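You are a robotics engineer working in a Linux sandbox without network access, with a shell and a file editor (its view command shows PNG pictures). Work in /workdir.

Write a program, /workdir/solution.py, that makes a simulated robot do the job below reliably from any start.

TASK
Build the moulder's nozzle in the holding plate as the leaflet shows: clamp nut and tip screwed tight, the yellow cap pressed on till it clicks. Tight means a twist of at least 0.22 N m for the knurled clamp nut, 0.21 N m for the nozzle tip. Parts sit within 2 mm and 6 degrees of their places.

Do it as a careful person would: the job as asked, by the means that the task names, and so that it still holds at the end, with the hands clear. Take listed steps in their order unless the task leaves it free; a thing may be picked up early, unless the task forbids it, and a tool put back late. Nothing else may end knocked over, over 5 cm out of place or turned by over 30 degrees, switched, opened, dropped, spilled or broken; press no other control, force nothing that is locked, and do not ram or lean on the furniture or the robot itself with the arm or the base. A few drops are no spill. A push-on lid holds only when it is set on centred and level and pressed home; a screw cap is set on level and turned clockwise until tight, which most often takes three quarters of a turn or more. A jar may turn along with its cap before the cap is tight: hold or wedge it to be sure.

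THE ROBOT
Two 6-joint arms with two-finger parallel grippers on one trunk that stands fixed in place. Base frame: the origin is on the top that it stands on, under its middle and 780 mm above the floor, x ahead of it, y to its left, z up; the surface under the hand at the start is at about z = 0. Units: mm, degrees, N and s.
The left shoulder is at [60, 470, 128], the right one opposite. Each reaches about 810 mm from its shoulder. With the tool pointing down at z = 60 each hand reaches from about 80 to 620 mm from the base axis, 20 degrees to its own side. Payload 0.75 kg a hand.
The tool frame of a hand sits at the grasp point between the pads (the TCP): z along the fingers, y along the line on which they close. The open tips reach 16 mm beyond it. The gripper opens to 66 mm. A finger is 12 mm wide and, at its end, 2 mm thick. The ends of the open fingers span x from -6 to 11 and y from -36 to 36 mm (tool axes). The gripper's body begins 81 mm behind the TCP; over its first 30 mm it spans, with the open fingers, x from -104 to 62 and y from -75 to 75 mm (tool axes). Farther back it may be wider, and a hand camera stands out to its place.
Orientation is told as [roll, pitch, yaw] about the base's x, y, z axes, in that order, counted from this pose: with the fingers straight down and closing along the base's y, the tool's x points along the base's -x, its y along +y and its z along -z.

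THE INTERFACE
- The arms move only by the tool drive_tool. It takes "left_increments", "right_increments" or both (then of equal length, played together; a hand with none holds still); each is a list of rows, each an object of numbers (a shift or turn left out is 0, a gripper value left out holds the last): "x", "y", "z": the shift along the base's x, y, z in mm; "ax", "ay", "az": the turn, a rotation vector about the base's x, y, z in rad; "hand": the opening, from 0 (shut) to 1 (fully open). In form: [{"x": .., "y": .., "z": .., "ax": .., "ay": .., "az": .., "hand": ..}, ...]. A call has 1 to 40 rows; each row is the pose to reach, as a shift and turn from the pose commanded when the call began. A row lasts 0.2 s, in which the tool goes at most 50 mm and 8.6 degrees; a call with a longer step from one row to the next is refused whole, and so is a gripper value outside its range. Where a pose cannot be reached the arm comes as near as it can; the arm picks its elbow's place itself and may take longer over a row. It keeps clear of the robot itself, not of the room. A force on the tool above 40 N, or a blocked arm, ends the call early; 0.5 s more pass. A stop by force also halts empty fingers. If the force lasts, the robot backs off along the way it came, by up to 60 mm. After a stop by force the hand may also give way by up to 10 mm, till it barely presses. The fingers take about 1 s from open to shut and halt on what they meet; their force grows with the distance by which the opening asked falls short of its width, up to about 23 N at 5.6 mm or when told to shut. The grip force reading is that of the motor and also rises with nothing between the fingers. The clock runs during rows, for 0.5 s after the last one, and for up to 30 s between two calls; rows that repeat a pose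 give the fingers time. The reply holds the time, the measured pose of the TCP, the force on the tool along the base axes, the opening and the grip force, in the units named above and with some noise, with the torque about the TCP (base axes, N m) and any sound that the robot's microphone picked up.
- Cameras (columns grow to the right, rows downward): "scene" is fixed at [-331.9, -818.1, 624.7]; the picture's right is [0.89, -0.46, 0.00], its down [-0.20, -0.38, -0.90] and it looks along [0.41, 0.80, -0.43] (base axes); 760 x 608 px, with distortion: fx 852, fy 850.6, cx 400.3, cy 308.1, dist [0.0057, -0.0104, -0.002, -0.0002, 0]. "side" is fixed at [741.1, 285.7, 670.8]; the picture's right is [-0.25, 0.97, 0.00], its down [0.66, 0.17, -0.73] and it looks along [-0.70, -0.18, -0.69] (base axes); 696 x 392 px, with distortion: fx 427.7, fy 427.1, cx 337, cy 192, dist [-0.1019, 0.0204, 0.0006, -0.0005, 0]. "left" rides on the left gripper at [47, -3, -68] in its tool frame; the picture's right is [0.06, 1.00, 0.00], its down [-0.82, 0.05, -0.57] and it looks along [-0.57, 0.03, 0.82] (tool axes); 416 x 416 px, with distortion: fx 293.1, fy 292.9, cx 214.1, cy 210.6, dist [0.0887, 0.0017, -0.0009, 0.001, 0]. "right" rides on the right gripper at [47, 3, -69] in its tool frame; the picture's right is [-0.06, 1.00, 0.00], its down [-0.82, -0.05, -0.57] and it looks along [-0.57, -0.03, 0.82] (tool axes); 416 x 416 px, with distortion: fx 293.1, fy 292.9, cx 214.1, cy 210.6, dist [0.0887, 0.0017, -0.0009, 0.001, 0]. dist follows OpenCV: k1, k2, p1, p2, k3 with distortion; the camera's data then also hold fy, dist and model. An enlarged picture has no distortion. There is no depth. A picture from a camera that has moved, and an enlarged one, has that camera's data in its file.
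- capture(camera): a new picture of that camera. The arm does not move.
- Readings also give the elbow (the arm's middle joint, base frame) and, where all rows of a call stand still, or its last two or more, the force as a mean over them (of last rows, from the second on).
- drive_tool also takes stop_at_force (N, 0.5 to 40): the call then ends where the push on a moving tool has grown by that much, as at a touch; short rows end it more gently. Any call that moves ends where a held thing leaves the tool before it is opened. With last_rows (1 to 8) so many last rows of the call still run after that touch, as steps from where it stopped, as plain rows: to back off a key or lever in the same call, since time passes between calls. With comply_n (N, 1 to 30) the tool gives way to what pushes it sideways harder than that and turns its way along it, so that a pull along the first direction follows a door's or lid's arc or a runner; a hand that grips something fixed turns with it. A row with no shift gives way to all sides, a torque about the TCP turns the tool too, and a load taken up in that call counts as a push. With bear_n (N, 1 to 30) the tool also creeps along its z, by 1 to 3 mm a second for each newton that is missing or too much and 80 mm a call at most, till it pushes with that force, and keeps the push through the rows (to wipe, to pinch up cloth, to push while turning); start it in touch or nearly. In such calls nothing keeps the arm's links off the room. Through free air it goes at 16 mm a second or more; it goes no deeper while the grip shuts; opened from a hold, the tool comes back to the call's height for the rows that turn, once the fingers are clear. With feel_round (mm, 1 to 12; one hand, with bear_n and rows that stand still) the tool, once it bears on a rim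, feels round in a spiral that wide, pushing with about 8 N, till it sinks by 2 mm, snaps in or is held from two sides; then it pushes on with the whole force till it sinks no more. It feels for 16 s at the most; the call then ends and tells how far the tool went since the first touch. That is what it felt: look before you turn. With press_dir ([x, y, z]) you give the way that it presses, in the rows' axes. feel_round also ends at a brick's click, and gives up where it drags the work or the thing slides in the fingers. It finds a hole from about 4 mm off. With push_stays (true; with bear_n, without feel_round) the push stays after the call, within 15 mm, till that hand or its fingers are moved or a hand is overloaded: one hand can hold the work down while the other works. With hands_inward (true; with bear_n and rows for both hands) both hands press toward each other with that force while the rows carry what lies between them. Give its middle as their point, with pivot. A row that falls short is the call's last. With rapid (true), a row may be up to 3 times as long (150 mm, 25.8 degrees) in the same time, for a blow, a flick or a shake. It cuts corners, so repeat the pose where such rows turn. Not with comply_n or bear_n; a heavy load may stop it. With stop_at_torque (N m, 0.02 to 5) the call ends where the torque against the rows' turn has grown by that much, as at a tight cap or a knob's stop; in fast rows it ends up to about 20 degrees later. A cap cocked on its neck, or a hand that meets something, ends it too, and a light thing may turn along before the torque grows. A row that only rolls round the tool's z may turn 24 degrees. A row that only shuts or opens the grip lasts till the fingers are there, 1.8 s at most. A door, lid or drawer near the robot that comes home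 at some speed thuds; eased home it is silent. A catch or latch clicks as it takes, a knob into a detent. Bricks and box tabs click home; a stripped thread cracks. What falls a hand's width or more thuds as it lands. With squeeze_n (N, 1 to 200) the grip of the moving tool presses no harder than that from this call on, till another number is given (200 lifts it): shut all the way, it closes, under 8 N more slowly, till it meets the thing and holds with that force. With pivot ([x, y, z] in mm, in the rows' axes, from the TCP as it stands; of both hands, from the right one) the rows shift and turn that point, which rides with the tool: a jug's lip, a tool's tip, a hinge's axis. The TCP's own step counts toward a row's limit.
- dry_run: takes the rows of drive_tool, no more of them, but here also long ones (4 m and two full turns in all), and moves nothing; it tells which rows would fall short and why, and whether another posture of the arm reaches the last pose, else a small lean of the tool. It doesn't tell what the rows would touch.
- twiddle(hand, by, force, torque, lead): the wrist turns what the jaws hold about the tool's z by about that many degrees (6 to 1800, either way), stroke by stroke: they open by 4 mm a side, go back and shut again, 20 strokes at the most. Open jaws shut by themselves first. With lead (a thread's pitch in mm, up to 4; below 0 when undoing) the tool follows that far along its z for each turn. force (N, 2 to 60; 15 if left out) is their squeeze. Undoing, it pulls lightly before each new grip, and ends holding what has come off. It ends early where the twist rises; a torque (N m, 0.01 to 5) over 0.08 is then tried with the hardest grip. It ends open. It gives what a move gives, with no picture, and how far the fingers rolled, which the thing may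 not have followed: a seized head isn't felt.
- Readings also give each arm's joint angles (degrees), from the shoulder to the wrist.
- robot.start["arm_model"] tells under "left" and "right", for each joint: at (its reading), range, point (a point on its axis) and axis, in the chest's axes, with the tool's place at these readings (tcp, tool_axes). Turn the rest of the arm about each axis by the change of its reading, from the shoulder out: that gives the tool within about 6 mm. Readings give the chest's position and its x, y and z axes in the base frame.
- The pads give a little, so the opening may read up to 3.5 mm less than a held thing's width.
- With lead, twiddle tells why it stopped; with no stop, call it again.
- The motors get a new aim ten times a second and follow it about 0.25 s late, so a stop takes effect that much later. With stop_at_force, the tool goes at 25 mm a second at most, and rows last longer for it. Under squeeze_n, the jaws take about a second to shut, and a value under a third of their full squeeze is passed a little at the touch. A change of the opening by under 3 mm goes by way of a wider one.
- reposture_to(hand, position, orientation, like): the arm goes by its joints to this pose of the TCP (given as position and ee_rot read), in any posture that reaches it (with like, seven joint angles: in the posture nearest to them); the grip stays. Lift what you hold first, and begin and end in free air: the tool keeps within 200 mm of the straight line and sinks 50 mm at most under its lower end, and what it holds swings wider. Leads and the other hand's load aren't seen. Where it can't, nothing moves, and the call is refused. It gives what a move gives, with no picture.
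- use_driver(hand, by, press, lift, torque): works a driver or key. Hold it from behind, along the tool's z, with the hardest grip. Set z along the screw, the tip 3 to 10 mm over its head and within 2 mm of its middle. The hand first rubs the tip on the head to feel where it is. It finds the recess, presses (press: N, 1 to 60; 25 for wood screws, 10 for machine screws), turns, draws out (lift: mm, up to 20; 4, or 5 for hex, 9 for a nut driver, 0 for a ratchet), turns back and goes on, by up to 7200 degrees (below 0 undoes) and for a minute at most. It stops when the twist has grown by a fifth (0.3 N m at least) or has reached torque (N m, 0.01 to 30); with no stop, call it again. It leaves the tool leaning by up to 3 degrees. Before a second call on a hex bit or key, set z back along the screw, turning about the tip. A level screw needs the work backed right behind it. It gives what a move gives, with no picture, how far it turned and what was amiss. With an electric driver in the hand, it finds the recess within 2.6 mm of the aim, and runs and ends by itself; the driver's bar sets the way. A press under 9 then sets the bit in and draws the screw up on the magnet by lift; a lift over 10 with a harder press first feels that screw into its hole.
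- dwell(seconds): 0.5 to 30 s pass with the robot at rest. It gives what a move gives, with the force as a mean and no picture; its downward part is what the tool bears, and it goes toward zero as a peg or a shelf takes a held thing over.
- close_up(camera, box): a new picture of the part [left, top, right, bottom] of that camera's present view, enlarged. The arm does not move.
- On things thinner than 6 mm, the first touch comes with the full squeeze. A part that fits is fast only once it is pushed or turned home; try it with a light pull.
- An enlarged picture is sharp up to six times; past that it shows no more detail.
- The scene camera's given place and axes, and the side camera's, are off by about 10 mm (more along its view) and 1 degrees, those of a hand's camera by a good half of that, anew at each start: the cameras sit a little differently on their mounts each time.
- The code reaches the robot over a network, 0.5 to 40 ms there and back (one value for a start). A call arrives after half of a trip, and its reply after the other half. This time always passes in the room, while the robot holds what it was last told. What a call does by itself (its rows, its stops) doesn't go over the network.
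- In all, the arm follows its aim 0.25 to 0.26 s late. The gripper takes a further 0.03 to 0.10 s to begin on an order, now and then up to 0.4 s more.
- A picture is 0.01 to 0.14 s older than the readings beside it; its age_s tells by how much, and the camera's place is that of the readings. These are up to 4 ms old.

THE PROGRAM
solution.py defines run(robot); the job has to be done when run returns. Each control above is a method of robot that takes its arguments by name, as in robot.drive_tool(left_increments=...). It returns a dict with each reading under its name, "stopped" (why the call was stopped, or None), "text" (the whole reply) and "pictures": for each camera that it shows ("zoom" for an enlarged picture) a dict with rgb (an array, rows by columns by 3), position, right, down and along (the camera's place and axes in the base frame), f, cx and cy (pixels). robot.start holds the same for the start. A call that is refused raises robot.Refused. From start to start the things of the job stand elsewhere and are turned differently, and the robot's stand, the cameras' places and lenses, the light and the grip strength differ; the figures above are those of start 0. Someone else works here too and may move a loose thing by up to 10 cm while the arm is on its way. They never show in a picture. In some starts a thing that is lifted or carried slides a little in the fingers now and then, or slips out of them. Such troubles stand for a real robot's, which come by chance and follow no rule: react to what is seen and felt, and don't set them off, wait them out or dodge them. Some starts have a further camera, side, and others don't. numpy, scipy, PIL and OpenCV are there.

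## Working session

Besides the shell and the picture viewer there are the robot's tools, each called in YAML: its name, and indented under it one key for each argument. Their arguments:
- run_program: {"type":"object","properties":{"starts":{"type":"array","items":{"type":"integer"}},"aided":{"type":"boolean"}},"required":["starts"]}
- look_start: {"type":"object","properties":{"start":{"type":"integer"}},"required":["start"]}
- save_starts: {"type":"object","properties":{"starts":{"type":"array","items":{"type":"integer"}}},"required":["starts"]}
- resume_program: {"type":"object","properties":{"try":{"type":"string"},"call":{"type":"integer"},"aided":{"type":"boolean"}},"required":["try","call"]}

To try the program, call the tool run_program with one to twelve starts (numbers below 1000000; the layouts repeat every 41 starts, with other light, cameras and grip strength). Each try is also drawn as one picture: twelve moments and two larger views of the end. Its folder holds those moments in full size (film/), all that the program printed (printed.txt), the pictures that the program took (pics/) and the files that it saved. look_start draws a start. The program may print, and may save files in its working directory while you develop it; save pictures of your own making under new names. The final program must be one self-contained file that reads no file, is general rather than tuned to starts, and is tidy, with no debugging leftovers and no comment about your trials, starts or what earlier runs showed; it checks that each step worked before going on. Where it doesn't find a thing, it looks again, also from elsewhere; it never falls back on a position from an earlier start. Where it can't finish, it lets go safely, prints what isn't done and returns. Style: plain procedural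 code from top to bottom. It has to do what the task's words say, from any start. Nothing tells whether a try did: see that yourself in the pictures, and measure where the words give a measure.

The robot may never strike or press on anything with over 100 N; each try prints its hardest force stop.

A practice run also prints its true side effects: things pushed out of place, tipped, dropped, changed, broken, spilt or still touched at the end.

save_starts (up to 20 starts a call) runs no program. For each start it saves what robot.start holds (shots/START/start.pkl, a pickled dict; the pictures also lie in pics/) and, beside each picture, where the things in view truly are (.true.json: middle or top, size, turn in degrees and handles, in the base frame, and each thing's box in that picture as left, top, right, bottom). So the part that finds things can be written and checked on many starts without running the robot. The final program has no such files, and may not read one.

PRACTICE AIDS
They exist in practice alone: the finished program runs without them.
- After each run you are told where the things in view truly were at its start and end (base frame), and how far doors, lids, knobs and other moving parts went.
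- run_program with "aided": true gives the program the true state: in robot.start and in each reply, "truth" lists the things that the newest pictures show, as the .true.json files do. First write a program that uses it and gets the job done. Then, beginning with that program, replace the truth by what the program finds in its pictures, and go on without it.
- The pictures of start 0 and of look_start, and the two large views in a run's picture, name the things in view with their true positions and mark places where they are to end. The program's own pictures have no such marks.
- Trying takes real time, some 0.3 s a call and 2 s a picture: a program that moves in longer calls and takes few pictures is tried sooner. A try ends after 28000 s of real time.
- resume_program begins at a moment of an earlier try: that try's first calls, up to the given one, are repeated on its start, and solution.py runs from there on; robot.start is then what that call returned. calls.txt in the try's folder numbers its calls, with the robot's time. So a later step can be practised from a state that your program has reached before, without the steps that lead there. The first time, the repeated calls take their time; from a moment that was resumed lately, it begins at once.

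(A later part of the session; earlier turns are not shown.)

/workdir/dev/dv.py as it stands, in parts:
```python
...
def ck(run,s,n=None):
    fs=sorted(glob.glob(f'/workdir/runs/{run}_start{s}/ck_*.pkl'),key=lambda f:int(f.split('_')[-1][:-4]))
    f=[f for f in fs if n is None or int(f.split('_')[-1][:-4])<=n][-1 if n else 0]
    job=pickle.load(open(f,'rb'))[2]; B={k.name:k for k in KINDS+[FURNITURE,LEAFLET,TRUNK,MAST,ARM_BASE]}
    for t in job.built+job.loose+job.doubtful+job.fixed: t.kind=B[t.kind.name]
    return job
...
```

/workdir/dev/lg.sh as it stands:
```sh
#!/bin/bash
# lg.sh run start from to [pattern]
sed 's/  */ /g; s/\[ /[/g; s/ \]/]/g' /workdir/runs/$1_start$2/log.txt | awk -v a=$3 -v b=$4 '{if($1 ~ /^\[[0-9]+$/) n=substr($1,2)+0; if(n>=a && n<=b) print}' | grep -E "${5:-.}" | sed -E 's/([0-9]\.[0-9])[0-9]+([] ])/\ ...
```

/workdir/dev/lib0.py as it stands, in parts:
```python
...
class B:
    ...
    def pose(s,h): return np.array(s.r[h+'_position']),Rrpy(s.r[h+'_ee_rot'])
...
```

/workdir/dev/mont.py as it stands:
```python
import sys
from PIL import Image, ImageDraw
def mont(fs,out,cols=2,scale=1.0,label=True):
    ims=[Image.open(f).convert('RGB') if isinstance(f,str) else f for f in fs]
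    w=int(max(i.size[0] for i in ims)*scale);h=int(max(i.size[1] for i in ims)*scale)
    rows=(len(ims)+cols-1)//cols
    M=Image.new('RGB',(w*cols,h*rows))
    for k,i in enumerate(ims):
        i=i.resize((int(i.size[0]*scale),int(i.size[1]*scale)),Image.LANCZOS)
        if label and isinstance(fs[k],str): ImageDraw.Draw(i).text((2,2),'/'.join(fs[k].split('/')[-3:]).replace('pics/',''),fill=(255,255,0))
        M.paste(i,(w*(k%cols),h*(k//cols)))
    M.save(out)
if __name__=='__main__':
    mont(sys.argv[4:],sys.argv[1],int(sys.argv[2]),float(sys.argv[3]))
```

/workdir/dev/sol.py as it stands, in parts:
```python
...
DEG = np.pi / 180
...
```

```bash
cd /workdir && cat src/20_pictures.py src/25_fitting.py src/30_calibration.py; cat dev/dv.py
```

```text
# ---------------------------------------------------------------- pictures


def camera_pose(picture):
    u, _, v = np.linalg.svd(np.array([picture["right"], picture["down"], picture["along"]]).T)
    return np.array(picture["position"]), u @ v


def new_view(arm, picture):
    rgb = np.ascontiguousarray(picture["rgb"], np.uint8)
    f, cx, cy = picture["f"], picture["cx"], picture["cy"]
    if "dist" in picture:
        lens = np.array([[f, 0, cx], [0, picture["fy"], cy], [0, 0, 1]])
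        maps = cv2.initUndistortRectifyMap(lens, np.array(picture["dist"], float), None,
                                           np.array([[f, 0, cx], [0, f, cy], [0, 0, 1]]), rgb.shape[1::-1], cv2.CV_32F)
        rgb = cv2.remap(rgb, *maps, cv2.INTER_CUBIC, borderMode=cv2.BORDER_REPLICATE)
    view = SimpleNamespace(arm=arm, q=arm.q, opening=arm.opening, rgb=rgb, f=f, centre=np.array([cx, cy]), distances=None)
    place_view(view)
    view.free = past_fingers(view, 0.6)
    return view


def place_view(view):
    view.tool = arm_pose(view.arm, view.q + joint_error(view.arm.errors, view.q))
    view.pose = chain(view.tool, view.arm.mount)


def wide_view(job, arm):
    return new_view(arm, job.robot.capture(camera=arm.side)["pictures"][arm.side])


def close_view(job, arm, point, radius):
    """An enlarged picture of what lies within radius of a point."""
    lens = arm.lens
    size = min(lens["rgb"].shape[:2])
    local = to_local(chain(tool_pose(arm), arm.mount), point)
    depth = max(local[2], 10.0)
    half = np.clip(lens["f"] * radius * length(local) / depth ** 2, size / 12, size / 2)
    middle = np.clip(local[:2] / depth * lens["f"] + [lens["cx"], lens["cy"]], half, size - half)
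    box = np.r_[middle - half, middle + half].round().astype(int).tolist()
    return new_view(arm, job.robot.close_up(camera=arm.side, box=box)["pictures"]["zoom"])


def project(view, points):
    local = to_local(view.pose, points)
    return local[..., :2] / np.maximum(local[..., 2:], 1.0) * view.f + view.centre


def sight_lines(view, pixels):
    """Unit directions, in the camera's axes, of the lines of sight through pixels."""
    flat = (pixels - view.centre) / view.f
    return unit(np.concatenate([flat, np.ones_like(flat[..., :1])], -1))


def sample(image, pixels):
    """The image's values at pixels (any shape by 2), between pixels too."""
    flat = pixels.reshape(-1, 2).astype(np.float32)
    grid = np.concatenate([flat, np.zeros((256 - len(flat) % 256, 2), np.float32)]).reshape(-1, 256, 2)
    values = cv2.remap(image, grid, None, cv2.INTER_LINEAR, borderMode=cv2.BORDER_REPLICATE)
    return values.reshape(-1, *image.shape[2:])[:len(flat)].reshape(pixels.shape[:-1] + image.shape[2:])


def in_frame(view, pixels, margin=5):
    return np.all((pixels > margin) & (pixels < np.array(view.rgb.shape[1::-1]) - 1 - margin), -1)


# ---------------------------------------------------------------- fitting drawings to pictures

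DIRECTIONS = 12


def past(view, clouds):
    """A mask of the pixels that are left free by convex things, each given as a cloud of points."""
    mask = np.ones(view.rgb.shape[:2], np.uint8)
    for cloud in clouds:
        corners = project(view, cloud[to_local(view.pose, cloud)[:, 2] > 4])
        if len(corners):
            cv2.fillPoly(mask, [cv2.convexHull(corners.astype(np.int32))], 0)
    return mask


def past_fingers(view, margin):
    return past(view, to_world(view.tool, finger_points(view.opening, np.array([-margin, 18, 55, 85]), margin)))


def edge_distances(view):
    """For each direction, how far every pixel is from an edge that runs that way, in quarter pixels."""
    if view.distances is None:
        smooth = cv2.GaussianBlur(np.sqrt(view.rgb.astype(np.float32) + 10), (0, 0), 0.7 if view.f < 400 else 1.3)
        dx, dy = (cv2.Sobel(smooth, cv2.CV_32F, *order) * 100 for order in ((1, 0), (0, 1)))
        channel = (dx ** 2 + dy ** 2).argmax(-1)[..., None]
        dx, dy = (np.take_along_axis(d, channel, -1)[..., 0] for d in (dx, dy))
        grain = np.percentile(np.hypot(dx, dy), 35) + 3
        edges = cv2.Canny(dx.astype(np.int16), dy.astype(np.int16), 2.5 * grain, 4 * grain, L2gradient=True) > 0
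        runs = np.arctan2(dx, -dy)
        maps = [cv2.distanceTransform(np.uint8(~(edges & (abs(wrap(runs - angle, np.pi)) < 17 * DEG))), cv2.DIST_L2, 5)
                for angle in evenly(DIRECTIONS) / 2]
        view.distances = np.uint8(np.minimum(maps, 63) * 4)
    return view.distances


def in_sight(view, points, things):
    """Which points lie in the picture and are hidden neither by the fingers nor by the things."""
    pixels = project(view, points)
    seen = in_frame(view, pixels) & (sample(view.free, pixels) > 0)
    lines = unit(view.pose[0] - points)
    for thing in things:
        near = seen & (length(np.cross(middle_of(thing) - points, lines)) < thing.kind.size)
        if near.any():
            steps = np.r_[np.arange(0.8, 25, 1.5), np.arange(26, 150, 6)] if thing.kind.colour else np.arange(12, 200, 16)
            rays = to_local(thing.pose, points[near])[:, None] + (lines[near] @ thing.pose[1])[:, None] * steps[:, None]
            seen[near] = depth_in(thing.kind.pieces, rays).max(1) < 0.08
    return seen


def seen_edges(view, kind, pose, others):
    """The points of a thing's edges that a view shows, in the thing's frame, and their directions in the picture."""
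    edges = outline(kind, to_local(pose, view.pose[0]))
    edges = edges[in_sight(view, to_world(pose, edges[:, :3]), [new_thing(kind, pose), *others])]
    run = project(view, to_world(pose, edges[:, :3] + 0.1 * edges[:, 3:])) - project(view, to_world(pose, edges[:, :3]))
    return edges[:, :3], np.round(heading(run.T) / np.pi * DIRECTIONS).astype(int) % DIRECTIONS


def edge_shares(kind, places, turns, views, others, tolerance):
    """For poses close to the first, the share of a drawing that lies on edges of the right direction in the views."""
    total, count = np.zeros(len(places)), 0
    for view in views:
        points, directions = seen_edges(view, kind, (places[0], turns[0]), others)
        if len(points):
            points = points @ turns.transpose(0, 2, 1) + places[:, None]
            pixel = length(points[0].mean(0) - view.pose[0]) / view.f
            worth = 1 / (1 + (np.arange(256, dtype=np.float32) / 4 / max(tolerance / pixel, 1.0)) ** 2)
            at = np.clip(project(view, points) + 0.5, 0, len(view.rgb) - 1).astype(np.int32)
            total += worth[edge_distances(view)[directions, at[..., 1], at[..., 0]]].sum(1)
            count += len(directions)
    return total / max(count, 30)


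def fit(kind, pose, views, spread, axes=np.eye(3), others=(), tolerance=0.15, crowd=300, rounds=14):
    """The pose near a given one at which a drawing best matches the views, and the share of it that does.

    spread tells how far it may shift along and turn about the given axes, in mm and degrees."""
    spread = np.array(spread) * [1, 1, 1, DEG, DEG, DEG]
    mean, scatter = np.zeros(6), np.eye(6)
    for k, leeway in enumerate(np.geomspace(max(0.3 * spread[:3].max(), tolerance), tolerance / 2, rounds)):
        trials = np.r_[[mean], CHANCE.multivariate_normal(mean, scatter, crowd * (3 if k == 0 else 1))]
        turns = Rotation.from_rotvec((trials * spread)[:, 3:] @ axes.T).as_matrix() @ pose[1]
        places = to_world(pose, kind.middle) + (trials * spread)[:, :3] @ axes.T - turns @ kind.middle
        shares = edge_shares(kind, places, turns, views, others, max(leeway, tolerance))
        order = np.argsort(0.002 * (trials ** 2).sum(1) - shares)[:crowd // 10]
        steps = trials[order] - mean
        mean, scatter = trials[order].mean(0), 0.8 * steps.T @ steps / len(steps) + 0.1 * scatter
    return (places[order[0]], turns[order[0]]), shares[order[0]]


def find_terminal(thing, views, others=()):
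    """Turn a ring's drawing to where the views show its terminal. Tells whether they show it plainly."""
    terminal, others = TERMINALS[thing.kind.name], [new_thing(HOOPS[thing.kind.name], thing.pose), *others]
    spins = wrap((np.arange(0, 360, 15)[:, None] + np.r_[0:15, -15:0] / 2).ravel() * DEG)
    turns = thing.pose[1] @ Rotation.from_rotvec(np.outer(spins, Z)).as_matrix()
    shares = np.concatenate([edge_shares(terminal.kind, *chain((thing.pose[0], sector), terminal.pose), views, others, 0.45)
                             for sector in np.split(turns, 24)]) - 0.12 * np.minimum(abs(spins), 0.5)
    best = shares.argmax()
    plain = shares[best] > shares[abs(wrap(spins - spins[best])) > 7 * DEG].max() + 0.08
    if plain:
        thing.pose = thing.pose[0], turns[best]
    return plain


# ---------------------------------------------------------------- self-calibration

MAT_TOP = 8.0
MAP_CORNER, MAP_SHAPE = np.array([-60.0, -440.0]), (560, 1060)


def map_points(level):
    """The points of the bench map, one to a millimetre, at a height."""
    cells = np.indices(MAP_SHAPE).transpose(1, 2, 0) + MAP_CORNER
    return np.dstack([cells, np.broadcast_to(level, MAP_SHAPE)]).astype(np.float32)


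def top_view(view, points):
    """The view as seen from straight above, and where it shows the bench."""
    pixels = project(view, points).astype(np.float32)
    near = length(points - view.pose[0]) < 1.6 * view.pose[0][2]
    shown = cv2.remap(past_fingers(view, 3.0), pixels, None, cv2.INTER_NEAREST) > 0
    return cv2.remap(view.rgb, pixels, None, cv2.INTER_CUBIC), shown & near & in_frame(view, pixels)


def is_blue(rgb):
    r, g, b = np.moveaxis(rgb.astype(np.float32), -1, 0)
    return (b > 1.35 * r + 6) & (b > 1.08 * g)


def landmarks(view, points):
    rgb, shown = top_view(view, points)
    grey = cv2.cvtColor(rgb, cv2.COLOR_RGB2GRAY)
    sift = cv2.SIFT_create(contrastThreshold=0.02, enable_precise_upscale=True)
    found = sift.detect(grey, cv2.erode(shown.astype(np.uint8), np.ones((13, 13))))
    found = [cv2.KeyPoint(*at, size, 0) for at, size in {(k.pt, k.size) for k in found if k.size < 16}]
    if len(found) < 8:
        return None
    found, looks = sift.compute(grey, found)
    at = np.array([k.pt for k in found])
    places = np.c_[at[:, ::-1] + MAP_CORNER, np.full(len(at), MAT_TOP)]
    on_mat = sample(cv2.blur(is_blue(rgb).astype(np.float32), (15, 15)), at) > 0.4
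    return SimpleNamespace(places=places, looks=looks, on_mat=on_mat, lines=sight_lines(view, project(view, places)))


def shared_landmarks(views, gate):
    """Rows of: two views, a landmark's line of sight in each, and whether it seems printed on a mat."""
    points = map_points(MAT_TOP)
    marks = [landmarks(view, points) for view in views]
    rows = [np.zeros((0, 9))]
    for (i, a), (j, b) in combinations([(i, m) for i, m in enumerate(marks) if m], 2):
        unlike = np.where(cdist(a.places, b.places) < gate, cdist(a.looks, b.looks), 400.0)
        best = unlike.argmin(1)
        first, second = np.sort(unlike, 1)[:, :2].T
        sure = np.flatnonzero((first < 0.75 * second) & (first < 220) & (unlike.argmin(0)[best] == np.arange(len(best))))
        if len(sure) >= 5:
            sure = sure[np.linspace(0, len(sure) - 1, min(len(sure), 50)).astype(int)]
            rows.append(np.c_[np.tile([i, j], (len(sure), 1)), a.lines[sure], b.lines[best[sure]], a.on_mat[sure]])
    return np.concatenate(rows)


def landmark_gaps(views, shared):
    """By how much the two lines of sight to each landmark miss each other, in space and at the mats' height."""
    places, axes = (np.array([view.pose[k] for view in views]) for k in (0, 1))
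    i, j = shared[:, :2].T.astype(int)
    a, b = np.einsum("nij,nj->ni", axes[i], shared[:, 2:5]), np.einsum("nij,nj->ni", axes[j], shared[:, 5:8])
    flat = places[i] + a * (MAT_TOP - places[i, 2:]) / a[:, 2:] - places[j] - b * (MAT_TOP - places[j, 2:]) / b[:, 2:]
    base = places[j] - places[i]
    return np.sum(flat * unit(np.cross(base, a + b)), 1), flat[:, :2]


def fingertips_seen(arm, views):
    """Where an arm's camera sees the point midway between the open fingertips, in its own frame."""
    corners = finger_points(FULL_OPENING, np.array([0, 14.0])).reshape(2, 4, 2, 3)
    edges = [along(a, b, 0.7) for near, _, far, _ in corners for a, b in (near, far, (near[0], far[0]))]
    fingers = SimpleNamespace(edges=np.concatenate(edges), pieces=[], middle=FINGER_REACH * Z, size=0)
    own = [SimpleNamespace(**{**vars(view), "pose": arm.mount, "free": view.free | 1}) for view in views if view.arm is arm]
    pose, _ = max((fit(fingers, (0 * Z, np.eye(3)), own, (1.5, 1, 2.5, 0, 0, 0.4), tolerance=0.3, crowd=100) for _ in range(3)),
                  key=lambda entry: entry[1])
    return to_local(arm.mount, to_world(pose, fingers.middle))


def calibrate(job, views):
    """Find the joints' errors and the cameras' mounts from landmarks that several views share, and from the fingertips."""
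    spread = np.tile(np.r_[np.array([1.5, 2, 2, 3, 2, 2, 2, 2]) * DEG, 3.5, 3.5, 9, np.full(3, 0.5 * DEG)], 2)

    def adopt(guess):
        for arm, values in zip(job.arms, (guess * spread).reshape(2, -1)):
            arm.errors = values[:8]
            arm.mount = chain(arm.given_mount, (values[8:11], turn(values[11:])))
        for view in views:
            place_view(view)

    def misfit(guess):
        adopt(guess)
        spatial, flat = landmark_gaps(views, shared)
        tip_gaps = [20 * (to_local(arm.mount, FINGER_REACH * Z) - seen) for arm, seen in zip(job.arms, tips)]
        return np.concatenate([spatial * weight * ~printed, (flat * (weight * printed)[:, None]).ravel(), guess, *tip_gaps])

    guess, tips = np.zeros(len(spread)), []
    adopt(guess)
    for gate, scales in ((110, (20, 10, 5, 2.5)), (30, (2, 1, 0.7, 0.6))):
        shared = shared_landmarks(views, gate)
        for scale in scales:
            if scale == 0.7:
                tips = [fingertips_seen(arm, views) for arm in job.arms]
            spatial, flat = landmark_gaps(views, shared)
            printed = (shared[:, 8] > 0) & (length(flat) < 3 * scale)
            weight = 1 / np.hypot(scale, np.where(printed, length(flat), spatial))
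            guess = least_squares(misfit, guess, max_nfev=4).x
            adopt(guess)
    DBG("calibrated", printed.sum(), np.median(length(flat[printed])))
    return printed.sum() > 100 and np.median(length(flat[printed])) < 1.5


import sys,pickle,time; sys.path.insert(0,'/workdir/dev')
from sol import *
import sol, truth
from mont import mont
from PIL import Image
np.set_printoptions(precision=2,suppress=True,linewidth=170)
BYNAME={k.name:k for k in KINDS}
def draw(view,things,text='',others=(),gain=1.0,sc=1):
    im=np.clip(255*(view.rgb/255.)**(1/gain),0,255).astype(np.uint8)
    im=cv2.resize(im,None,fx=sc,fy=sc,interpolation=cv2.INTER_CUBIC)
    for kind,pose in things:
        p,_=seen_edges(view,kind,pose,others)
        for u in (project(view,to_world(pose,p))+.5)*sc-.5: cv2.circle(im,tuple(int(x) for x in (u*16).round()),14,(255,0,0),-1,cv2.LINE_AA,4)
    cv2.putText(im,text,(3,13),0,.45,(255,255,0),1)
    return Image.fromarray(im)
def true_pose(t):
    k=BYNAME[t['name']]; R=turn(Z*t['yaw']*DEG); c=np.array(t['centre'],float)
    return c-R@np.array([0,{'heater band':4,'sensor ring':5}.get(k.name,0),k.height/2]),R

def load(s):
    arms,views,st=pickle.load(open(f'/workdir/runs/010_start{s}/cal.pkl','rb'))
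    for v in views: v.free=past_fingers(v,.6)
    job=SimpleNamespace(arms=arms,built=[],loose=[]); find_bench(job,views); return job,views
ST=(0,2,3,4,6,14,15,16,18,19,30,36)
def nearest_true(s,th):
    T=[t for t in truth.things(s%41) if t['name'] in BYNAME]
    t=min(T,key=lambda t:length(np.array(t['centre'])-middle_of(th))); return t,length(np.array(t['centre'])-middle_of(th))

def crop(v,th,text,others=(),size=230):
    im=np.array(draw(v,[(th.kind,th.pose)],'',others,1.4,4)); c=(project(v,middle_of(th))+.5)*4; h=max(90,4*1.25*th.kind.size*v.f/length(v.pose[0]-middle_of(th)))
    im=cv2.resize(cv2.getRectSubPix(im,(int(2*h),)*2,tuple(c)),(size,size),interpolation=cv2.INTER_AREA); cv2.putText(im,text,(3,13),0,.42,(255,255,0),1); return Image.fromarray(im)

import glob,json,re,ast
def ck(run,s,n=None):
    fs=sorted(glob.glob(f'/workdir/runs/{run}_start{s}/ck_*.pkl'),key=lambda f:int(f.split('_')[-1][:-4]))
    f=[f for f in fs if n is None or int(f.split('_')[-1][:-4])<=n][-1 if n else 0]
    job=pickle.load(open(f,'rb'))[2]; B={k.name:k for k in KINDS+[FURNITURE,LEAFLET,TRUNK,MAST,ARM_BASE]}
    for t in job.built+job.loose+job.doubtful+job.fixed: t.kind=B[t.kind.name]
    return job
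def pic(run,s,call):
    d=f'/workdir/runs/{run}_start{s}/'
    ns=[int(l.split()[0]) for l in open(d+'calls.txt') if l.split()[-1] in('capture','close_up')]
    fs=[f for f in sorted(glob.glob(d+'pics/*.png'),key=lambda f:int(f.split('/')[-1].split('_')[0])) if not f.split('/')[-1].startswith('000')]
    f=fs[ns.index(call)-len(ns)]; p=json.load(open(f[:-3]+'json')); p['rgb']=np.array(Image.open(f).convert('RGB')); return p
sol.DBG=lambda *a,**k: print(*[x for x in a if not hasattr(x,'rgb') and not isinstance(x,list)]) if VERB[0] else None
VERB=[1]
def replay_view(run,s,call,job):
    """view of a picture call, with the arm that moved last"""
    last=None
    for l in open(f'/workdir/runs/{run}_start{s}/replies.txt'):
        if int(l.split()[0])>call: break
        if '_increments' in l: last=l
    arm=job.arms['right_inc' in last]; v=ast.literal_eval(re.search(r'\(\[.*?\)',last)[0])
    arm.q=arm_joints(arm,(np.array(v[0]),Rotation.from_euler('xyz',v[1],degrees=True).as_matrix()@DOWN)); arm.opening=v[4]
    return new_view(arm,pic(run,s,call))
def entries(run,s,pat):
    cur=None
    for l in open(f'/workdir/runs/{run}_start{s}/log.txt'):
        if 'CHECKPOINT' in l: cur=l.split('CHECKPOINT')[1].strip()
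        if l[0]=='[' and re.search(pat,l): yield int(l[1:].split()[0]),cur,l
```

```bash
cd /workdir && cat src/40_finding.py; cat dev/h.py dev/t_all.py dev/t_u.py
```

```text
# ---------------------------------------------------------------- finding things

CELL = 3.0
POSSIBLE, LIKELY, SURE = 0.12, 0.25, 0.33
MAT_COLOUR = np.array([0.58, 0.77, 1.04])
# Bounds on log(red / green), log(blue / green) and log(green), with the colours balanced on the mats.
COLOURS = {
    "steel": [((-0.11, -0.09, -1.6), (0.07, 0.15, 9)), ((-0.11, -0.09, -0.6), (0.07, 0.15, 9))],
    "black": [((-0.14, -0.09, -9), (0.07, 0.18, -0.25))],
    "white": [((-0.08, -0.13, -0.3), (0.08, 0.08, 9)), ((-0.08, -0.13, 0.2), (0.08, -0.01, 9))],
    "brass": [((0.08, -1.1, -9), (0.33, -0.38, 9)), ((0.08, -0.85, -9), (0.3, -0.42, 9))],
    "yellow": [((0.05, -9, -9), (0.4, -0.7, 9)), ((0.05, -9, -9), (0.4, -0.88, 9))],
    "green": [((-9, -9, -9), (-0.3, -0.12, 9))],
    "copper": [((0.25, -0.4, -9), (9, 0.1, 9)), ((0.35, -0.9, -9), (9, 0.1, 9))],
}


def find_bench(job, views):
    """Find the two blue mats, lay out the furniture by them, and balance each camera's colours on them."""
    points, votes = map_points(MAT_TOP), np.zeros(MAP_SHAPE, np.float32)
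    for view in views:
        rgb, shown = top_view(view, points)
        votes += shown * (is_blue(rgb) - 0.5)
    corner = np.array([-20, -304, 4])
    pattern = depth_in(MATS.pieces, np.indices((258, 608, 1)).transpose(1, 2, 3, 0)[:, :, 0] + corner) > 0
    at = cv2.minMaxLoc(cv2.matchTemplate(np.sign(votes), np.float32(pattern - 0.5), cv2.TM_CCORR))[3]
    guess = np.r_[MAP_CORNER + at[::-1] - corner[:2], 0], np.eye(3)
    pose, share = fit(MATS, guess, views, (3, 3, 0, 0, 0, 1), tolerance=0.6, crowd=100, rounds=8)
    job.mats = new_thing(MATS, pose)
    job.fixed = [new_thing(FURNITURE, pose), new_thing(LEAFLET, chain(pose, (219 * X, turn(Y * 29.7 * DEG)))),
                 new_thing(TRUNK, (0 * Z, np.eye(3))), new_thing(MAST, (80 * Z, turn(-Y * 22 * DEG)))]
    for arm in job.arms:
        job.fixed.append(new_thing(ARM_BASE, (arm.shoulder * [1, 1, 0], np.eye(3))))
        blue = np.concatenate([view.rgb[is_blue(view.rgb)] for view in views if view.arm is arm])
        arm.balance = MAT_COLOUR / (np.median(blue, 0) + 3)
    return share > 0.3


def standing(job, *without):
    """All that is known to stand on the bench."""
    return [thing for thing in job.fixed + job.built + job.loose if all(thing is not other for other in without)]


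def ground(job, points):
    """The height of the bench or the mat under points."""
    return MAT_TOP * (depth_in(MATS.pieces, to_local(job.mats.pose, points) * [1, 1, 0] + 4 * Z) > 0)


def colour_mask(view, colour):
    """From 0 to 1 for each pixel: how well it has a colour."""
    r, g, b = np.moveaxis(np.log((cv2.GaussianBlur(view.rgb, (0, 0), 0.8) + 3.0) * view.arm.balance), -1, 0)
    hues = np.dstack([r - g, b - g, g])
    return np.mean([np.all((hues > low) & (hues < high), -1) for low, high in COLOURS[colour]], 0).astype(np.float32)


def colour_volume(views, colour, top, others):
    """For each cell of the space over the bench, the share of views in which it has a colour that no other thing explains."""
    total = np.zeros((int(top / CELL), int(MAP_SHAPE[0] / CELL), int(MAP_SHAPE[1] / CELL), 2), np.float32)
    for view in views:
        steep = -sight_lines(view, np.indices(view.rgb.shape[:2]).T) @ view.pose[1][2]
        mask = colour_mask(view, colour)
        unexplained = past(view, [to_world(thing.pose, piece.edges[:, :3]) for thing in others for piece in thing.kind.pieces])
        weight = np.float32(past_fingers(view, 2.0) * np.clip(steep - 0.5, 0, 1) * np.maximum(unexplained, 0.5 - 0.46 * (mask > 0)))
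        layers = np.dstack([mask * weight, weight])
        lens = np.array([[view.f, 0, view.centre[0]], [0, view.f, view.centre[1]], [0, 0, 1]]) @ view.pose[1].T
        for k in range(min(len(total), int(view.pose[0][2] / CELL) - 10)):
            warp = lens @ np.c_[CELL * Y, CELL * X, np.r_[MAP_CORNER, k * CELL] - view.pose[0]]
            total[k] += cv2.warpPerspective(layers, warp, total.shape[2:0:-1], flags=cv2.INTER_LINEAR | cv2.WARP_INVERSE_MAP)
    return np.ascontiguousarray(np.moveaxis((total[..., 0] + 0.08) / (total[..., 1] + 0.3), 0, -1))


def likely_poses(kind, views, others, count):
    """Rough poses at which a kind of thing would fill a patch of its colour, the best first."""
    volume = colour_volume(views, kind.colour, 2 * kind.size + 30 if kind is not PLATE else 50, others)
    origin = np.r_[MAP_CORNER, 0]
    blurred = cv2.blur(volume, (int(min(kind.size, 30) / CELL * 3),) * 2)
    cells = np.argwhere((volume > 0.4) & (volume > blurred + 0.1))
    cells = cells[(gaps(others, cells * CELL + origin) > 1) & (cells[:, 1] * CELL + origin[1] < 570)]
    if not len(cells):
        return []

    def worth(places, turns):
        points = np.r_[kind.core, kind.halo] @ turns.transpose(0, 2, 1) + places[:, None]
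        at = np.clip((points - origin) / CELL + 0.5, 0, np.array(volume.shape) - 1).astype(np.int32)
        values, split = volume[at[..., 0], at[..., 1], at[..., 2]], len(kind.core)
        foot = points[:, :split, 2].min(1) - kind.core[:, 2].min()
        return values[:, :split].mean(1) - 0.8 * values[:, split:].mean(1) - np.interp(foot, (-20, -1, 9, 35, 90), (0.6, 0, 0, 0.2, 1))

    odds = (volume - blurred)[tuple(cells.T)].astype(float) ** 3
    seeds = CHANCE.choice(cells, 12000, p=odds / odds.sum()) * CELL + origin
    tilts = CHANCE.choice([0, 0, 0, 20, 40, 70, 90, 90, 110, 180], len(seeds)) * DEG * (kind is not PLATE)
    turns = Rotation.from_euler("zxz", np.c_[CHANCE.uniform(0, 7, len(seeds)), tilts, CHANCE.uniform(0, 7, len(seeds))]).as_matrix()
    places = seeds - np.einsum("nij,nj->ni", turns, CHANCE.choice(kind.core, len(seeds)))
    scores, found = worth(places, turns), []
    middles = places + turns @ kind.middle
    for _ in range(3 * count):
        best = scores.argmax()
        middle, axes = middles[best], turns[best]
        for scale in np.geomspace(1, 0.25, 8):
            steps = np.r_[np.zeros((1, 6)), CHANCE.normal(0, scale, (200, 6))]
            tried = Rotation.from_rotvec(steps[:, 3:] * 0.2 * (Z if kind is PLATE else 1)).as_matrix() @ axes
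            values = worth(middle + 4 * steps[:, :3] - tried @ kind.middle, tried)
            middle, axes = middle + 4 * steps[values.argmax(), :3], tried[values.argmax()]
        scores[np.minimum(length(middles - middle), length(middles - middles[best])) < 15] = -9
        found.append((values.max(), middle, axes))
    kept = []
    for value, middle, axes in sorted(found, key=lambda entry: -entry[0]):
        if value > 0.1 and all(length(middle - middle_of(other)) > 14 for other in kept):
            kept.append(new_thing(kind, (middle - axes @ kind.middle, axes)))
    return kept[:count]


def best_views(views, point, others, count=4):
    seeing = [view for view in views if in_sight(view, point + 6 * np.r_[np.eye(3), -np.eye(3)], others).sum() >= 4]
    return sorted(seeing, key=lambda view: length(view.pose[0] - point) / view.f)[:count]


def colour_share(thing, views, others):
    points = to_world(thing.pose, thing.kind.core)
    values = [sample(colour_mask(view, thing.kind.colour), project(view, points))[in_sight(view, points, others)] for view in views]
    return np.concatenate([[0.0], *values]).mean()


def likeness(job, thing, views, tolerance):
    """How much better a thing matches the views where it is than just beside, less what speaks against it."""
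    others = standing(job, thing)
    places = thing.pose[0] + np.r_[[0 * Z], around(4, 0, evenly(12)), around(7, 0, evenly(12))]
    shares = edge_shares(thing.kind, places, np.array([thing.pose[1]] * len(places)), views, others, tolerance)
    points = to_world(thing.pose, thing.kind.edges[:, :3])
    sunk = ground(job, points).min() - points[:, 2].min()
    overlap = np.mean(gaps(others, to_world(thing.pose, thing.kind.core)) < -2)
    doubt = 0.03 * max(sunk - 3.5, 0) + 0.6 * max(overlap - 0.1, 0)
    return (shares[0] - shares[1:].mean()) * min(1.0, colour_share(thing, views, others) + 0.4) - doubt


def make_out(job, thing, views, tolerance):
    """Settle how a roughly placed thing stands or lies. Tells how well it then matches the views."""
    kind, rough, others = thing.kind, thing.pose[1], standing(job, thing)

    def take_best(attitudes, shift, keep):
        tried = [fit(kind, turned_to(thing, axes), views, (shift,) * 3 + (3, 3, 3), others=others, tolerance=0.5 + shift / 4,
                     crowd=60, rounds=2) for axes in attitudes]
        sway = min(6, 150 / kind.size)
        tried = [fit(kind, pose, views, (1.2, 1.2, 1.5, sway, sway, sway if kind.period else 0), pose[1], others, tolerance, 120, 9)
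                 for pose, _ in sorted(tried, key=lambda entry: -entry[1])[:keep]]
        thing.pose = max(tried, key=lambda entry: entry[1])[0]

    directions = [Z] if kind is PLATE else [rough[:, 2], -rough[:, 2], Z]
    if kind.size < 40:
        directions += [-Z, *around(0.34, 0.94, evenly(5)), *around(1, 0, evenly(12 if kind is TIP else 9))]
    take_best([swing(rough[:, 2], direction) @ rough for direction in directions
               if direction[2] >= 0 or kind.name in ONE_WAY_UP], 2.5 + kind.size / 30, 3)
    if kind is CAP:
        take_best([thing.pose[1], upended(thing)[1]], 0.7, 2)
    if kind.period:
        take_best([thing.pose[1] @ turn(Z * spin) for spin in np.arange(0, kind.period - 0.1, 12 * DEG)], 0.7, 2)
    return likeness(job, thing, views, tolerance)


def spot(job, kind, views, count=1):
    """Things of a kind that the views show and that aren't known yet, the surest first."""
    found, others = [], standing(job)
    for thing in likely_poses(kind, views, others, count + 5):
        seeing = best_views(views, middle_of(thing), others)
        rivals = [other for other in found if length(middle_of(other) - middle_of(thing)) < 1.3 * kind.radius]
        if seeing and all(other.share < SURE for other in rivals) and sum(other.share > SURE for other in found) < count:
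            thing.share = make_out(job, thing, seeing, 0.5) - 0.08 / len(seeing)
            found = sorted(found + [thing], key=lambda other: -other.share)
    return [thing for k, thing in enumerate(found) if thing.share > POSSIBLE
            and all(length(middle_of(other) - middle_of(thing)) > kind.size for other in found[:k])]


import pickle, time, os, sys, glob, traceback
sys.path.insert(0,'/workdir/dev')
np.set_printoptions(precision=2,suppress=True,linewidth=200)
class Counted:
    def __init__(s,robot,n=0): s.r=robot; s.n=n; s.start=robot.start; s.Refused=robot.Refused; s.t=robot.start.get('t',0)
    def __getattr__(s,name):
        f=getattr(s.r,name)
        def call(**k):
            out=f(**k); s.n+=1; s.t=out.get('t',s.t); s.last=out
            if name not in('capture','close_up'):
                with open('replies.txt','a') as g:
                    hs=[h for h in('left','right') if h+'_increments' in k or k.get('hand')==h]
                    print(s.n,s.t,name,{a:(len(b) if a.endswith('ments') else b) for a,b in k.items()},*[(out.get(h+'_position'),out.get(h+'_ee_rot'),out.get(h+'_force'),out.get(h+'_torque'),out.get(h+'_grip_width')) for h in hs],out.get('stopped'),[l for l in out['text'].split('\n') if not l.startswith(('t:','left_','right_','chest','truth','left joints allow','right joints allow'))],file=g)
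            return out
        return call
RB=None
def log(*a):
    with open('log.txt','a') as f: print(f'[{RB.n} {RB.t:.0f}s]',*[round(float(x),2) if isinstance(x,(float,np.floating)) else x for x in a],file=f)
def checkpoint(job,name):
    r=job.robot; take_readings(job,r.dwell(seconds=.5)); job.robot=None
    pickle.dump((r.n,r.t,job),open(f'ck_{r.n}.pkl','wb')); job.robot=r; log('CHECKPOINT',name)
def begin(robot):
    global RB
    RB=Counted(robot); return RB
def restore(robot):
    global RB
    s=os.getcwd().split('start')[-1]
    for f in sorted(glob.glob(f'/workdir/runs/*_start{s}/ck_*.pkl'),reverse=True):
        n,t,job=pickle.load(open(f,'rb'))
        if abs(t-robot.start['t'])<.15:
            RB=job.robot=Counted(robot,n); take_readings(job,robot.start); log('restored',f); return job
    raise Exception('no checkpoint at %s'%robot.start['t'])
def start_no(): return int(os.getcwd().split('start')[-1])
def save_fit(view,things,text='',others=()):
    im=np.clip(255*(view.rgb/255.)**.75,0,255).astype(np.uint8)
    for th in things:
        kind,pose=th.kind,th.pose
        p,_=seen_edges(view,kind,pose,[o for o in list(others)+list(things) if o is not th])
        for u in project(view,to_world(pose,p)): cv2.circle(im,tuple(int(x) for x in (u*16).round()),14,(255,0,0),-1,cv2.LINE_AA,4)
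    cv2.putText(im,f'{RB.n} {text}',(3,410),0,.45,(255,255,0),1); os.makedirs('fits',exist_ok=True)
    cv2.imwrite(f'fits/{RB.n:04d}_{len(os.listdir("fits")):03d}.jpg',im[...,::-1])
def true_things():
    import truth
    out=[]
    for t in truth.things(start_no()%41):
        for k in KINDS:
            if k.name==t['name']:
                R=turn(Z*t['yaw']*DEG); out.append((k,(np.array(t['centre'],float)-R@np.array([0,{'heater band':4,'sensor ring':5}.get(k.name,0),k.height/2]),R)))
    return out
def DBG(*a,others=()):
    if hasattr(a[0],'arms'): return checkpoint(*a)
    if hasattr(a[0],'rgb'): save_fit(a[0],a[1],a[2],others); a=a[2:]
    log(*a)
def relink(job):
    B={k.name:k for k in KINDS}
    for t in job.built+job.loose+job.doubtful+[a.holds for a in job.arms if a.holds]: t.kind=B[t.kind.name]
    for t in job.fixed:
        for k in (FURNITURE,LEAFLET,TRUNK,MAST,ARM_BASE):
            if k.name==t.kind.name: t.kind=k
run_final=run
def run(robot):
    try:
        if robot.start['t']==0: return run_final(begin(robot))
        job=restore(robot); relink(job)
        for st in STEPS[max(len(job.built)-1,0):UNTIL]:
            checkpoint(job,st.kind.name); build(job,st)
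        withdraw(job)
    except Exception as e:
        log(traceback.format_exc()); print('FAILED',repr(e))
    finally: log('END cpu',time.process_time())
UNTIL=15
```

```bash
cd /workdir/dev && cat > q1.py <<'E'
from dv import *
import glob,os
for d in sorted(glob.glob('/workdir/runs/02[3-5]_start*')):
    run,s=os.path.basename(d).split('_start')
    try: job=ck(run,s)
    except Exception as e: continue
    cal=[l for l in open(d+'/log.txt') if 'calibrated' in l][-1].split()[-2:]
    print(run,s,cal,'mats',job.mats.pose[0].round(), 'L',(job.arms[0].errors/DEG).round(1),'R',(job.arms[1].errors/DEG).round(1))
E
python3 q1.py; cd ..; dev/lg.sh 025 32 539 800 . 200 | head -70
```

```text
023 0 ['711', '0.33'] mats [170.  98.   0.] L [ 0.1 -0.  -0.  -0.5  0.8 -1.2 -0.6 -1.2] R [ 0.3  0.  -0.1 -1.8  1.3 -2.6 -0.2 -0.5]
023 14 ['603', '0.35'] mats [172.  -2.   0.] L [-0.7  0.5 -0.4  0.8 -1.  -3.4  0.3 -2.8] R [ 0.5  0.7 -0.7 -3.   1.8  0.  -0.7 -0.7]
023 16 ['705', '0.4'] mats [170.  -2.   0.] L [-0.6 -0.4 -0.1 -0.3 -0.3  2.3 -0.8  0.8] R [-0.2  0.1  0.3 -1.3  1.9  2.5 -0.4 -0.5]
023 17 ['1147', '0.36'] mats [174. 100.   0.] L [ 1.2 -0.8  0.7 -2.6  0.   1.2  1.2 -0.7] R [ 0.2  0.1 -0.4  0.4 -0.4 -4.4 -0.1 -1.2]
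023 19 ['675', '0.35'] mats [176.  -0.   0.] L [-0.7  0.7 -1.1  2.1  0.7 -3.3 -1.3 -0.4] R [-0.3 -0.5  0.5  0.8 -1.1  2.1  0.9  0.7]
023 20 ['529', '0.32'] mats [180.   2.   0.] L [ 1.7  0.1 -0.2 -2.2  0.3  0.4  0.7  1.1] R [ 0.7 -0.4  0.1  0.4 -3.5 -2.8  0.7  0.1]
023 30 ['646', '0.39'] mats [175.   4.   0.] L [ 0.5 -0.1  1.  -0.  -1.4 -0.5  2.8  1.1] R [-1.9 -0.8  0.3  6.6 -1.2  0.   0.7 -0.7]
023 33 ['516', '0.41'] mats [171.   1.   0.] L [-0.5  0.4 -0.   2.2  0.7  2.4  0.3 -2.7] R [ 0.2  0.2 -0.4  0.4  0.4  0.2 -0.2 -1. ]
023 36 ['595', '0.27'] mats [174. 199.   0.] L [ 0.9  0.2 -0.1 -1.2  0.2 -1.9 -0.9  2.3] R [ 0.6  0.2 -0.1 -1.1 -1.8 -0.4 -0.1  0.1]
023 5 ['912', '0.29'] mats [173.  97.   0.] L [ 0.7 -0.2  0.1 -2.3 -0.1 -0.1  0.6 -4.3] R [ 1.6  0.3 -0.3 -4.8 -0.  -5.5 -0.8 -0.5]
023 6 ['387', '0.4'] mats [181.  98.   0.] L [ 0.3 -0.1  0.  -1.8 -2.6  0.4 -0.2  1.1] R [-0.3  0.3 -0.2 -0.1 -1.6 -4.6  0.3  0.7]
023 8 ['385', '0.27'] mats [178.   3.   0.] L [-0.9 -0.   0.1  4.4 -0.2 -2.2 -0.5 -0.8] R [ 0.4 -0.2 -0.   0.8 -2.8  2.   0.4  0.8]
024 11 ['635', '0.41'] mats [170.  -0.  -0.] L [ 1.9 -0.2  0.6 -3.8  1.3 -1.6  2.6 -1.9] R [ 1.   0.4  0.  -1.1 -1.2  3.8  0.4  0.6]
024 12 ['425', '0.42'] mats [173.  -2.   0.] L [-1.4  0.2 -0.2  3.4 -0.3 -1.  -1.5 -2.6] R [ 1.1  0.1  0.  -3.3  0.1  1.1 -0.6 -1.3]
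024 13 ['331', '0.56'] mats [167.  -1.   0.] L [-1.3  0.7 -0.5  3.4  1.8  0.2 -1.9 -0.3] R [ 0.3 -0.3  0.3 -1.2  1.6 -1.8  0.2 -0.4]
024 15 ['500', '0.42'] mats [177.  -1.   0.] L [ 1.6  0.6 -0.5 -2.1  1.6  1.7 -0.9  1.9] R [ 2.3  0.1 -0.2 -4.6 -2.8 -2.6  0.1  0.2]
024 18 ['304', '0.31'] mats [174. 200.   0.] L [ 1.2  0.1 -0.  -2.   0.4 -2.4  0.9  0.5] R [ 1.2  0.4 -0.6 -2.1 -1.5  0.9 -0.2 -0.3]
024 2 ['473', '0.3'] mats [177.  -2.   0.] L [-0.7  0.1 -0.4  0.7 -1.3 -1.5 -1.3  1.4] R [-0.3 -0.2 -0.  -0.2  0.3 -0.7  0.2  0. ]
024 21 ['608', '0.3'] mats [171.  98.   0.] L [ 0.1 -0.7  0.7 -1.7 -0.9  3.7  0.9 -4.3] R [ 1.   0.4 -0.2 -3.8  1.8 -0.9 -1.3  0.4]
024 28 ['130', '0.52'] mats [172.  -2.   0.] L [ 0.3 -0.  -0.4 -1.3  0.3  0.3 -0.1 -0.5] R [ 0.2  0.3 -0.3 -1.   0.8 -0.2 -0.3 -0.2]
024 30 ['662', '0.42'] mats [175.   5.   0.] L [ 0.6 -0.2  1.3 -0.1 -1.5 -0.4  3.4  0.2] R [-1.7 -1.   0.3  6.5 -1.3  0.1  1.   1.4]
024 4 ['498', '0.34'] mats [173.   1.   0.] L [-0.1  0.3 -0.1  0.7  0.1 -0.8  1.1 -0.4] R [-0.6  0.2 -0.2  2.5 -0.4 -0.9 -0.1  0. ]
024 7 ['937', '0.38'] mats [173.  -3.   0.] L [ 1.  -0.8  0.6 -4.7 -1.7  1.6  1.1  1.7] R [-0.4 -0.3  0.4 -0.4  0.5 -3.1  0.7 -0.8]
024 8 ['426', '0.36'] mats [178.   3.   0.] L [-0.9 -0.2  0.1  4.4 -0.2 -2.1  0.2 -2.6] R [ 0.4 -0.2 -0.   0.9 -2.8  2.   0.1  0.1]
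025 10 ['733', '0.43'] mats [176.   2.   0.] L [-0.2  0.5 -0.4  3.5  1.7  3.7 -1.9 -0.1] R [ 2.3  0.9 -1.1 -3.9 -2.3 -4.  -0.9 -1.1]
025 26 ['418', '0.37'] mats [172. 202.   0.] L [-1.3  0.4 -0.4  4.8  0.7 -0.6 -0.1  0. ] R [ 0.9  0.2  0.  -1.3 -1.4 -3.2 -0.6 -1.6]
025 31 ['631', '0.33'] mats [168. 103.   0.] L [ 0.3  0.   0.4  0.9  0.9 -0.6  0.2 -3.8] R [ 0.8  0.5 -0.5 -0.5 -1.3  1.1 -0.8  0.4]
025 32 ['472', '0.36'] mats [176. 100.   0.] L [ 2.3 -0.3  0.2 -4.7  0.8 -2.1  2.9  1.2] R [ 0.4  0.1 -0.5  1.4 -2.  -1.1  0.1 -0.6]
025 34 ['276', '0.3'] mats [173.  -1.   0.] L [-1.   0.   0.3  1.4 -2.  -6.3 -0.2 -1.5] R [-0.1  0.3 -0.4 -1.   1.6  0.9 -0.3  0. ]
025 38 ['726', '0.36'] mats [171.   1.   0.] L [ 1.1 -0.3  0.5 -2.4  0.5 -1.3  1.7  0.7] R [-0.4 -0.5  0.3  1.9  0.2 -2.3 -0.6 -2.3]
025 45 ['327', '0.33'] mats [172.   1.   0.] L [-0.3 -0.1  0.3  0.7 -0.1 -0.4  1.   0.6] R [-0.4 -0.2  0.2  2.4 -0.5 -1.7  0.6 -0.9]
025 49 ['537', '0.36'] mats [178.   2.   0.] L [-0.8 -0.   0.1  4.3 -0.2 -1.4 -0.6 -2.1] R [ 0.4 -0.3  0.1  0.9 -2.8  2.1  0.4 -1.6]
025 53 ['408', '0.44'] mats [172.  -1.   0.] L [-1.4  0.5 -0.5  3.4  0.1 -0.9 -1.5  1.3] R [ 1.   0.4 -0.2 -3.1  0.2  1.2 -1.  -0.8]
025 56 ['251', '0.45'] mats [177.  -0.   0.] L [ 1.7 -0.3  0.1 -2.   1.3  1.5  1.  -1.8] R [ 2.4  0.4 -0.5 -4.6 -2.7 -2.6 -1.   0. ]
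025 59 ['615', '0.34'] mats [174. 199.   0.] L [ 1.2  0.2 -0.  -2.1  0.3 -2.9  0.7  0.7] R [ 1.2  0.4 -0.5 -2.2 -1.5  1.2 -0.5 -0.2]
025 9 ['311', '0.34'] mats [170.   1.   0.] L [-1.4  0.3 -0.3  2.7 -0.5 -0.5 -0.7 -2.1] R [-1.9 -0.3  0.5  4.2  1.1 -2.   1.  -1.4]
[539 1010s] CHECKPOINT copper sealing ring
[539 1010s] WANT copper sealing ring [247.82 -120.73 8.] 0.0 0.43
[539 1010s] grip left lean 18.0 -0.31 room 8.97 1.0 0.02
[542 1016s] pick 0.32 [-1.9 2.59 -0.7]
[542 1016s] SETBACK it isn't where it was seen
[557 1055s] inspect copper sealing ring 0.44 [247.29 -120.8 12.5] 0.35
[557 1055s] WANT copper sealing ring [247.29 -120.83 8.] 0.0 0.44
[557 1055s] grip left lean 18.0 -0.31 room 8.97 1.2 0.04
[561 1066s] pick 0.32 [-1.22 3.1 -0.8]
[561 1066s] SETBACK it isn't where it was seen
[575 1098s] inspect copper sealing ring 0.49 [247.24 -120.8 12.8] 0.66
[575 1098s] WANT copper sealing ring [247.24 -120.81 8.] 0.0 0.49
[575 1098s] grip left lean 18.0 -0.31 room 8.97 1.2 0.02
[579 1109s] pick 0.34 [-1.2 3.17 -0.7]
[582 1114s] grip miss [-0.25 -0.46 -0.8]
[583 1116s] opening 0.1
[585 1118s] SETBACK the fingers didn't get hold of it
[591 1132s] inspect copper sealing ring 0.26 [248.38 -121.4 7.5] 3.69
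[603 1153s] inspect copper sealing ring 0.45 [247.26 -120.9 12.1] 0.55
[603 1153s] WANT copper sealing ring [247.26 -120.91 8.] 0.0 0.45
[603 1153s] grip left lean 18.0 -0.31 room 8.97 1.4 0.04
[607 1164s] pick 0.30 [-2.35 2.4 -0.8]
[609 1167s] grip miss [0.47 -0.77 0.0]
[610 1169s] opening 0.0
[612 1172s] SETBACK the fingers didn't get hold of it
[618 1185s] inspect copper sealing ring 0.39 [244.88 -121.8 11.0] 1.56
[618 1185s] WANT copper sealing ring [244.88 -121.83 8.] 0.0 0.39
[618 1185s] grip left lean 18.0 -0.31 room 8.97 1.4 0.06
[622 1197s] pick 0.32 [-1.43 -1.1 -1.3]
[625 1202s] grip miss [0.11 -1.22 0.3]
[626 1204s] opening 0.0
[628 1207s] SETBACK the fingers didn't get hold of it
[634 1219s] inspect copper sealing ring 0.39 [245.81 -121.3 10.5] 1.5
[634 1219s] WANT copper sealing ring [245.81 -121.3 8.] 0.0 0.39
[634 1219s] grip left lean 18.0 -0.31 room 8.97 1.6 0.04
[638 1230s] pick 0.31 [-2.83 1.9 0.0]
[639 1232s] grip miss [-0.56 0.94 0.6]
[640 1234s] opening 0.0
[642 1236s] SETBACK the fingers didn't get hold of it
[648 1250s] inspect copper sealing ring 0.41 [245.47 -121.3 10.6] 1.24
[648 1250s] WANT copper sealing ring [245.47 -121.35 8.] 0.0 0.41
[648 1250s] grip left lean 18.0 0.31 room 9.0 1.7 0.17
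[652 1263s] pick 0.35 [1.22 -3.0 0.2]
[656 1270s] grip miss [-0.46 -0.33 1.4]
[657 1272s] opening 0.0
[659 1275s] SETBACK the fingers didn't get hold of it
[665 1288s] inspect copper sealing ring 0.29 [240.93 -136.7 8.4] 4.77
[677 1312s] inspect copper sealing ring 0.52 [238.85 -136.3 12.2] 0.74
[677 1312s] WANT copper sealing ring [238.85 -136.31 8.] 0.0 0.52
[677 1312s] grip left lean 27.0 -0.45 room 8.75 1.7 0.08
[681 1324s] pick 0.33 [-3.17 0.3 -1.1]
[683 1328s] grip miss [1.13 0.03 1.2]
[684 1330s] opening 0.0
[686 1333s] SETBACK the fingers didn't get hold of it
[692 1346s] inspect copper sealing ring 0.37 [245.72 -144.7 9.4] 1.47
[692 1346s] WANT copper sealing ring [245.72 -144.78 8.] 0.0 0.37
[692 1346s] grip right lean 36.0 -0.59 room 8.59 2.1 0.06
[695 1354s] pick 0.65 [-1.74 -2.2 -0.2]
[698 1359s] grip miss [-0.47 0.47 -0.9]
[701 1362s] load 0.74 k0 [-0.1 -0.01 -0.3] [-0.7 0.3 -0.5] 27.6
[701 1362s] set down [244. -58. 8.] 0.0
[703 1366s] load 0.74 k0 [-0.09 -0.0 0.1] [2.2 -0.0 2.8] 27.6
[713 1384s] inspect copper sealing ring 0.52 [237.79 -62.3 12.1] 1.07
[713 1384s] WANT copper sealing ring [237.79 -62.35 8.] 0.0 0.52
[713 1384s] grip left lean 9.0 -0.16 room 9.0 0.77 0.04
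[717 1396s] pick 0.34 [-0.34 1.9 0.6]
[719 1400s] grip miss [-0.37 0.24 -0.2]
[720 1402s] opening 0.0
[722 1405s] SETBACK the fingers didn't get hold of it
[728 1416s] inspect copper sealing ring 0.42 [238.17 -61.5 10.8] 1.99
```

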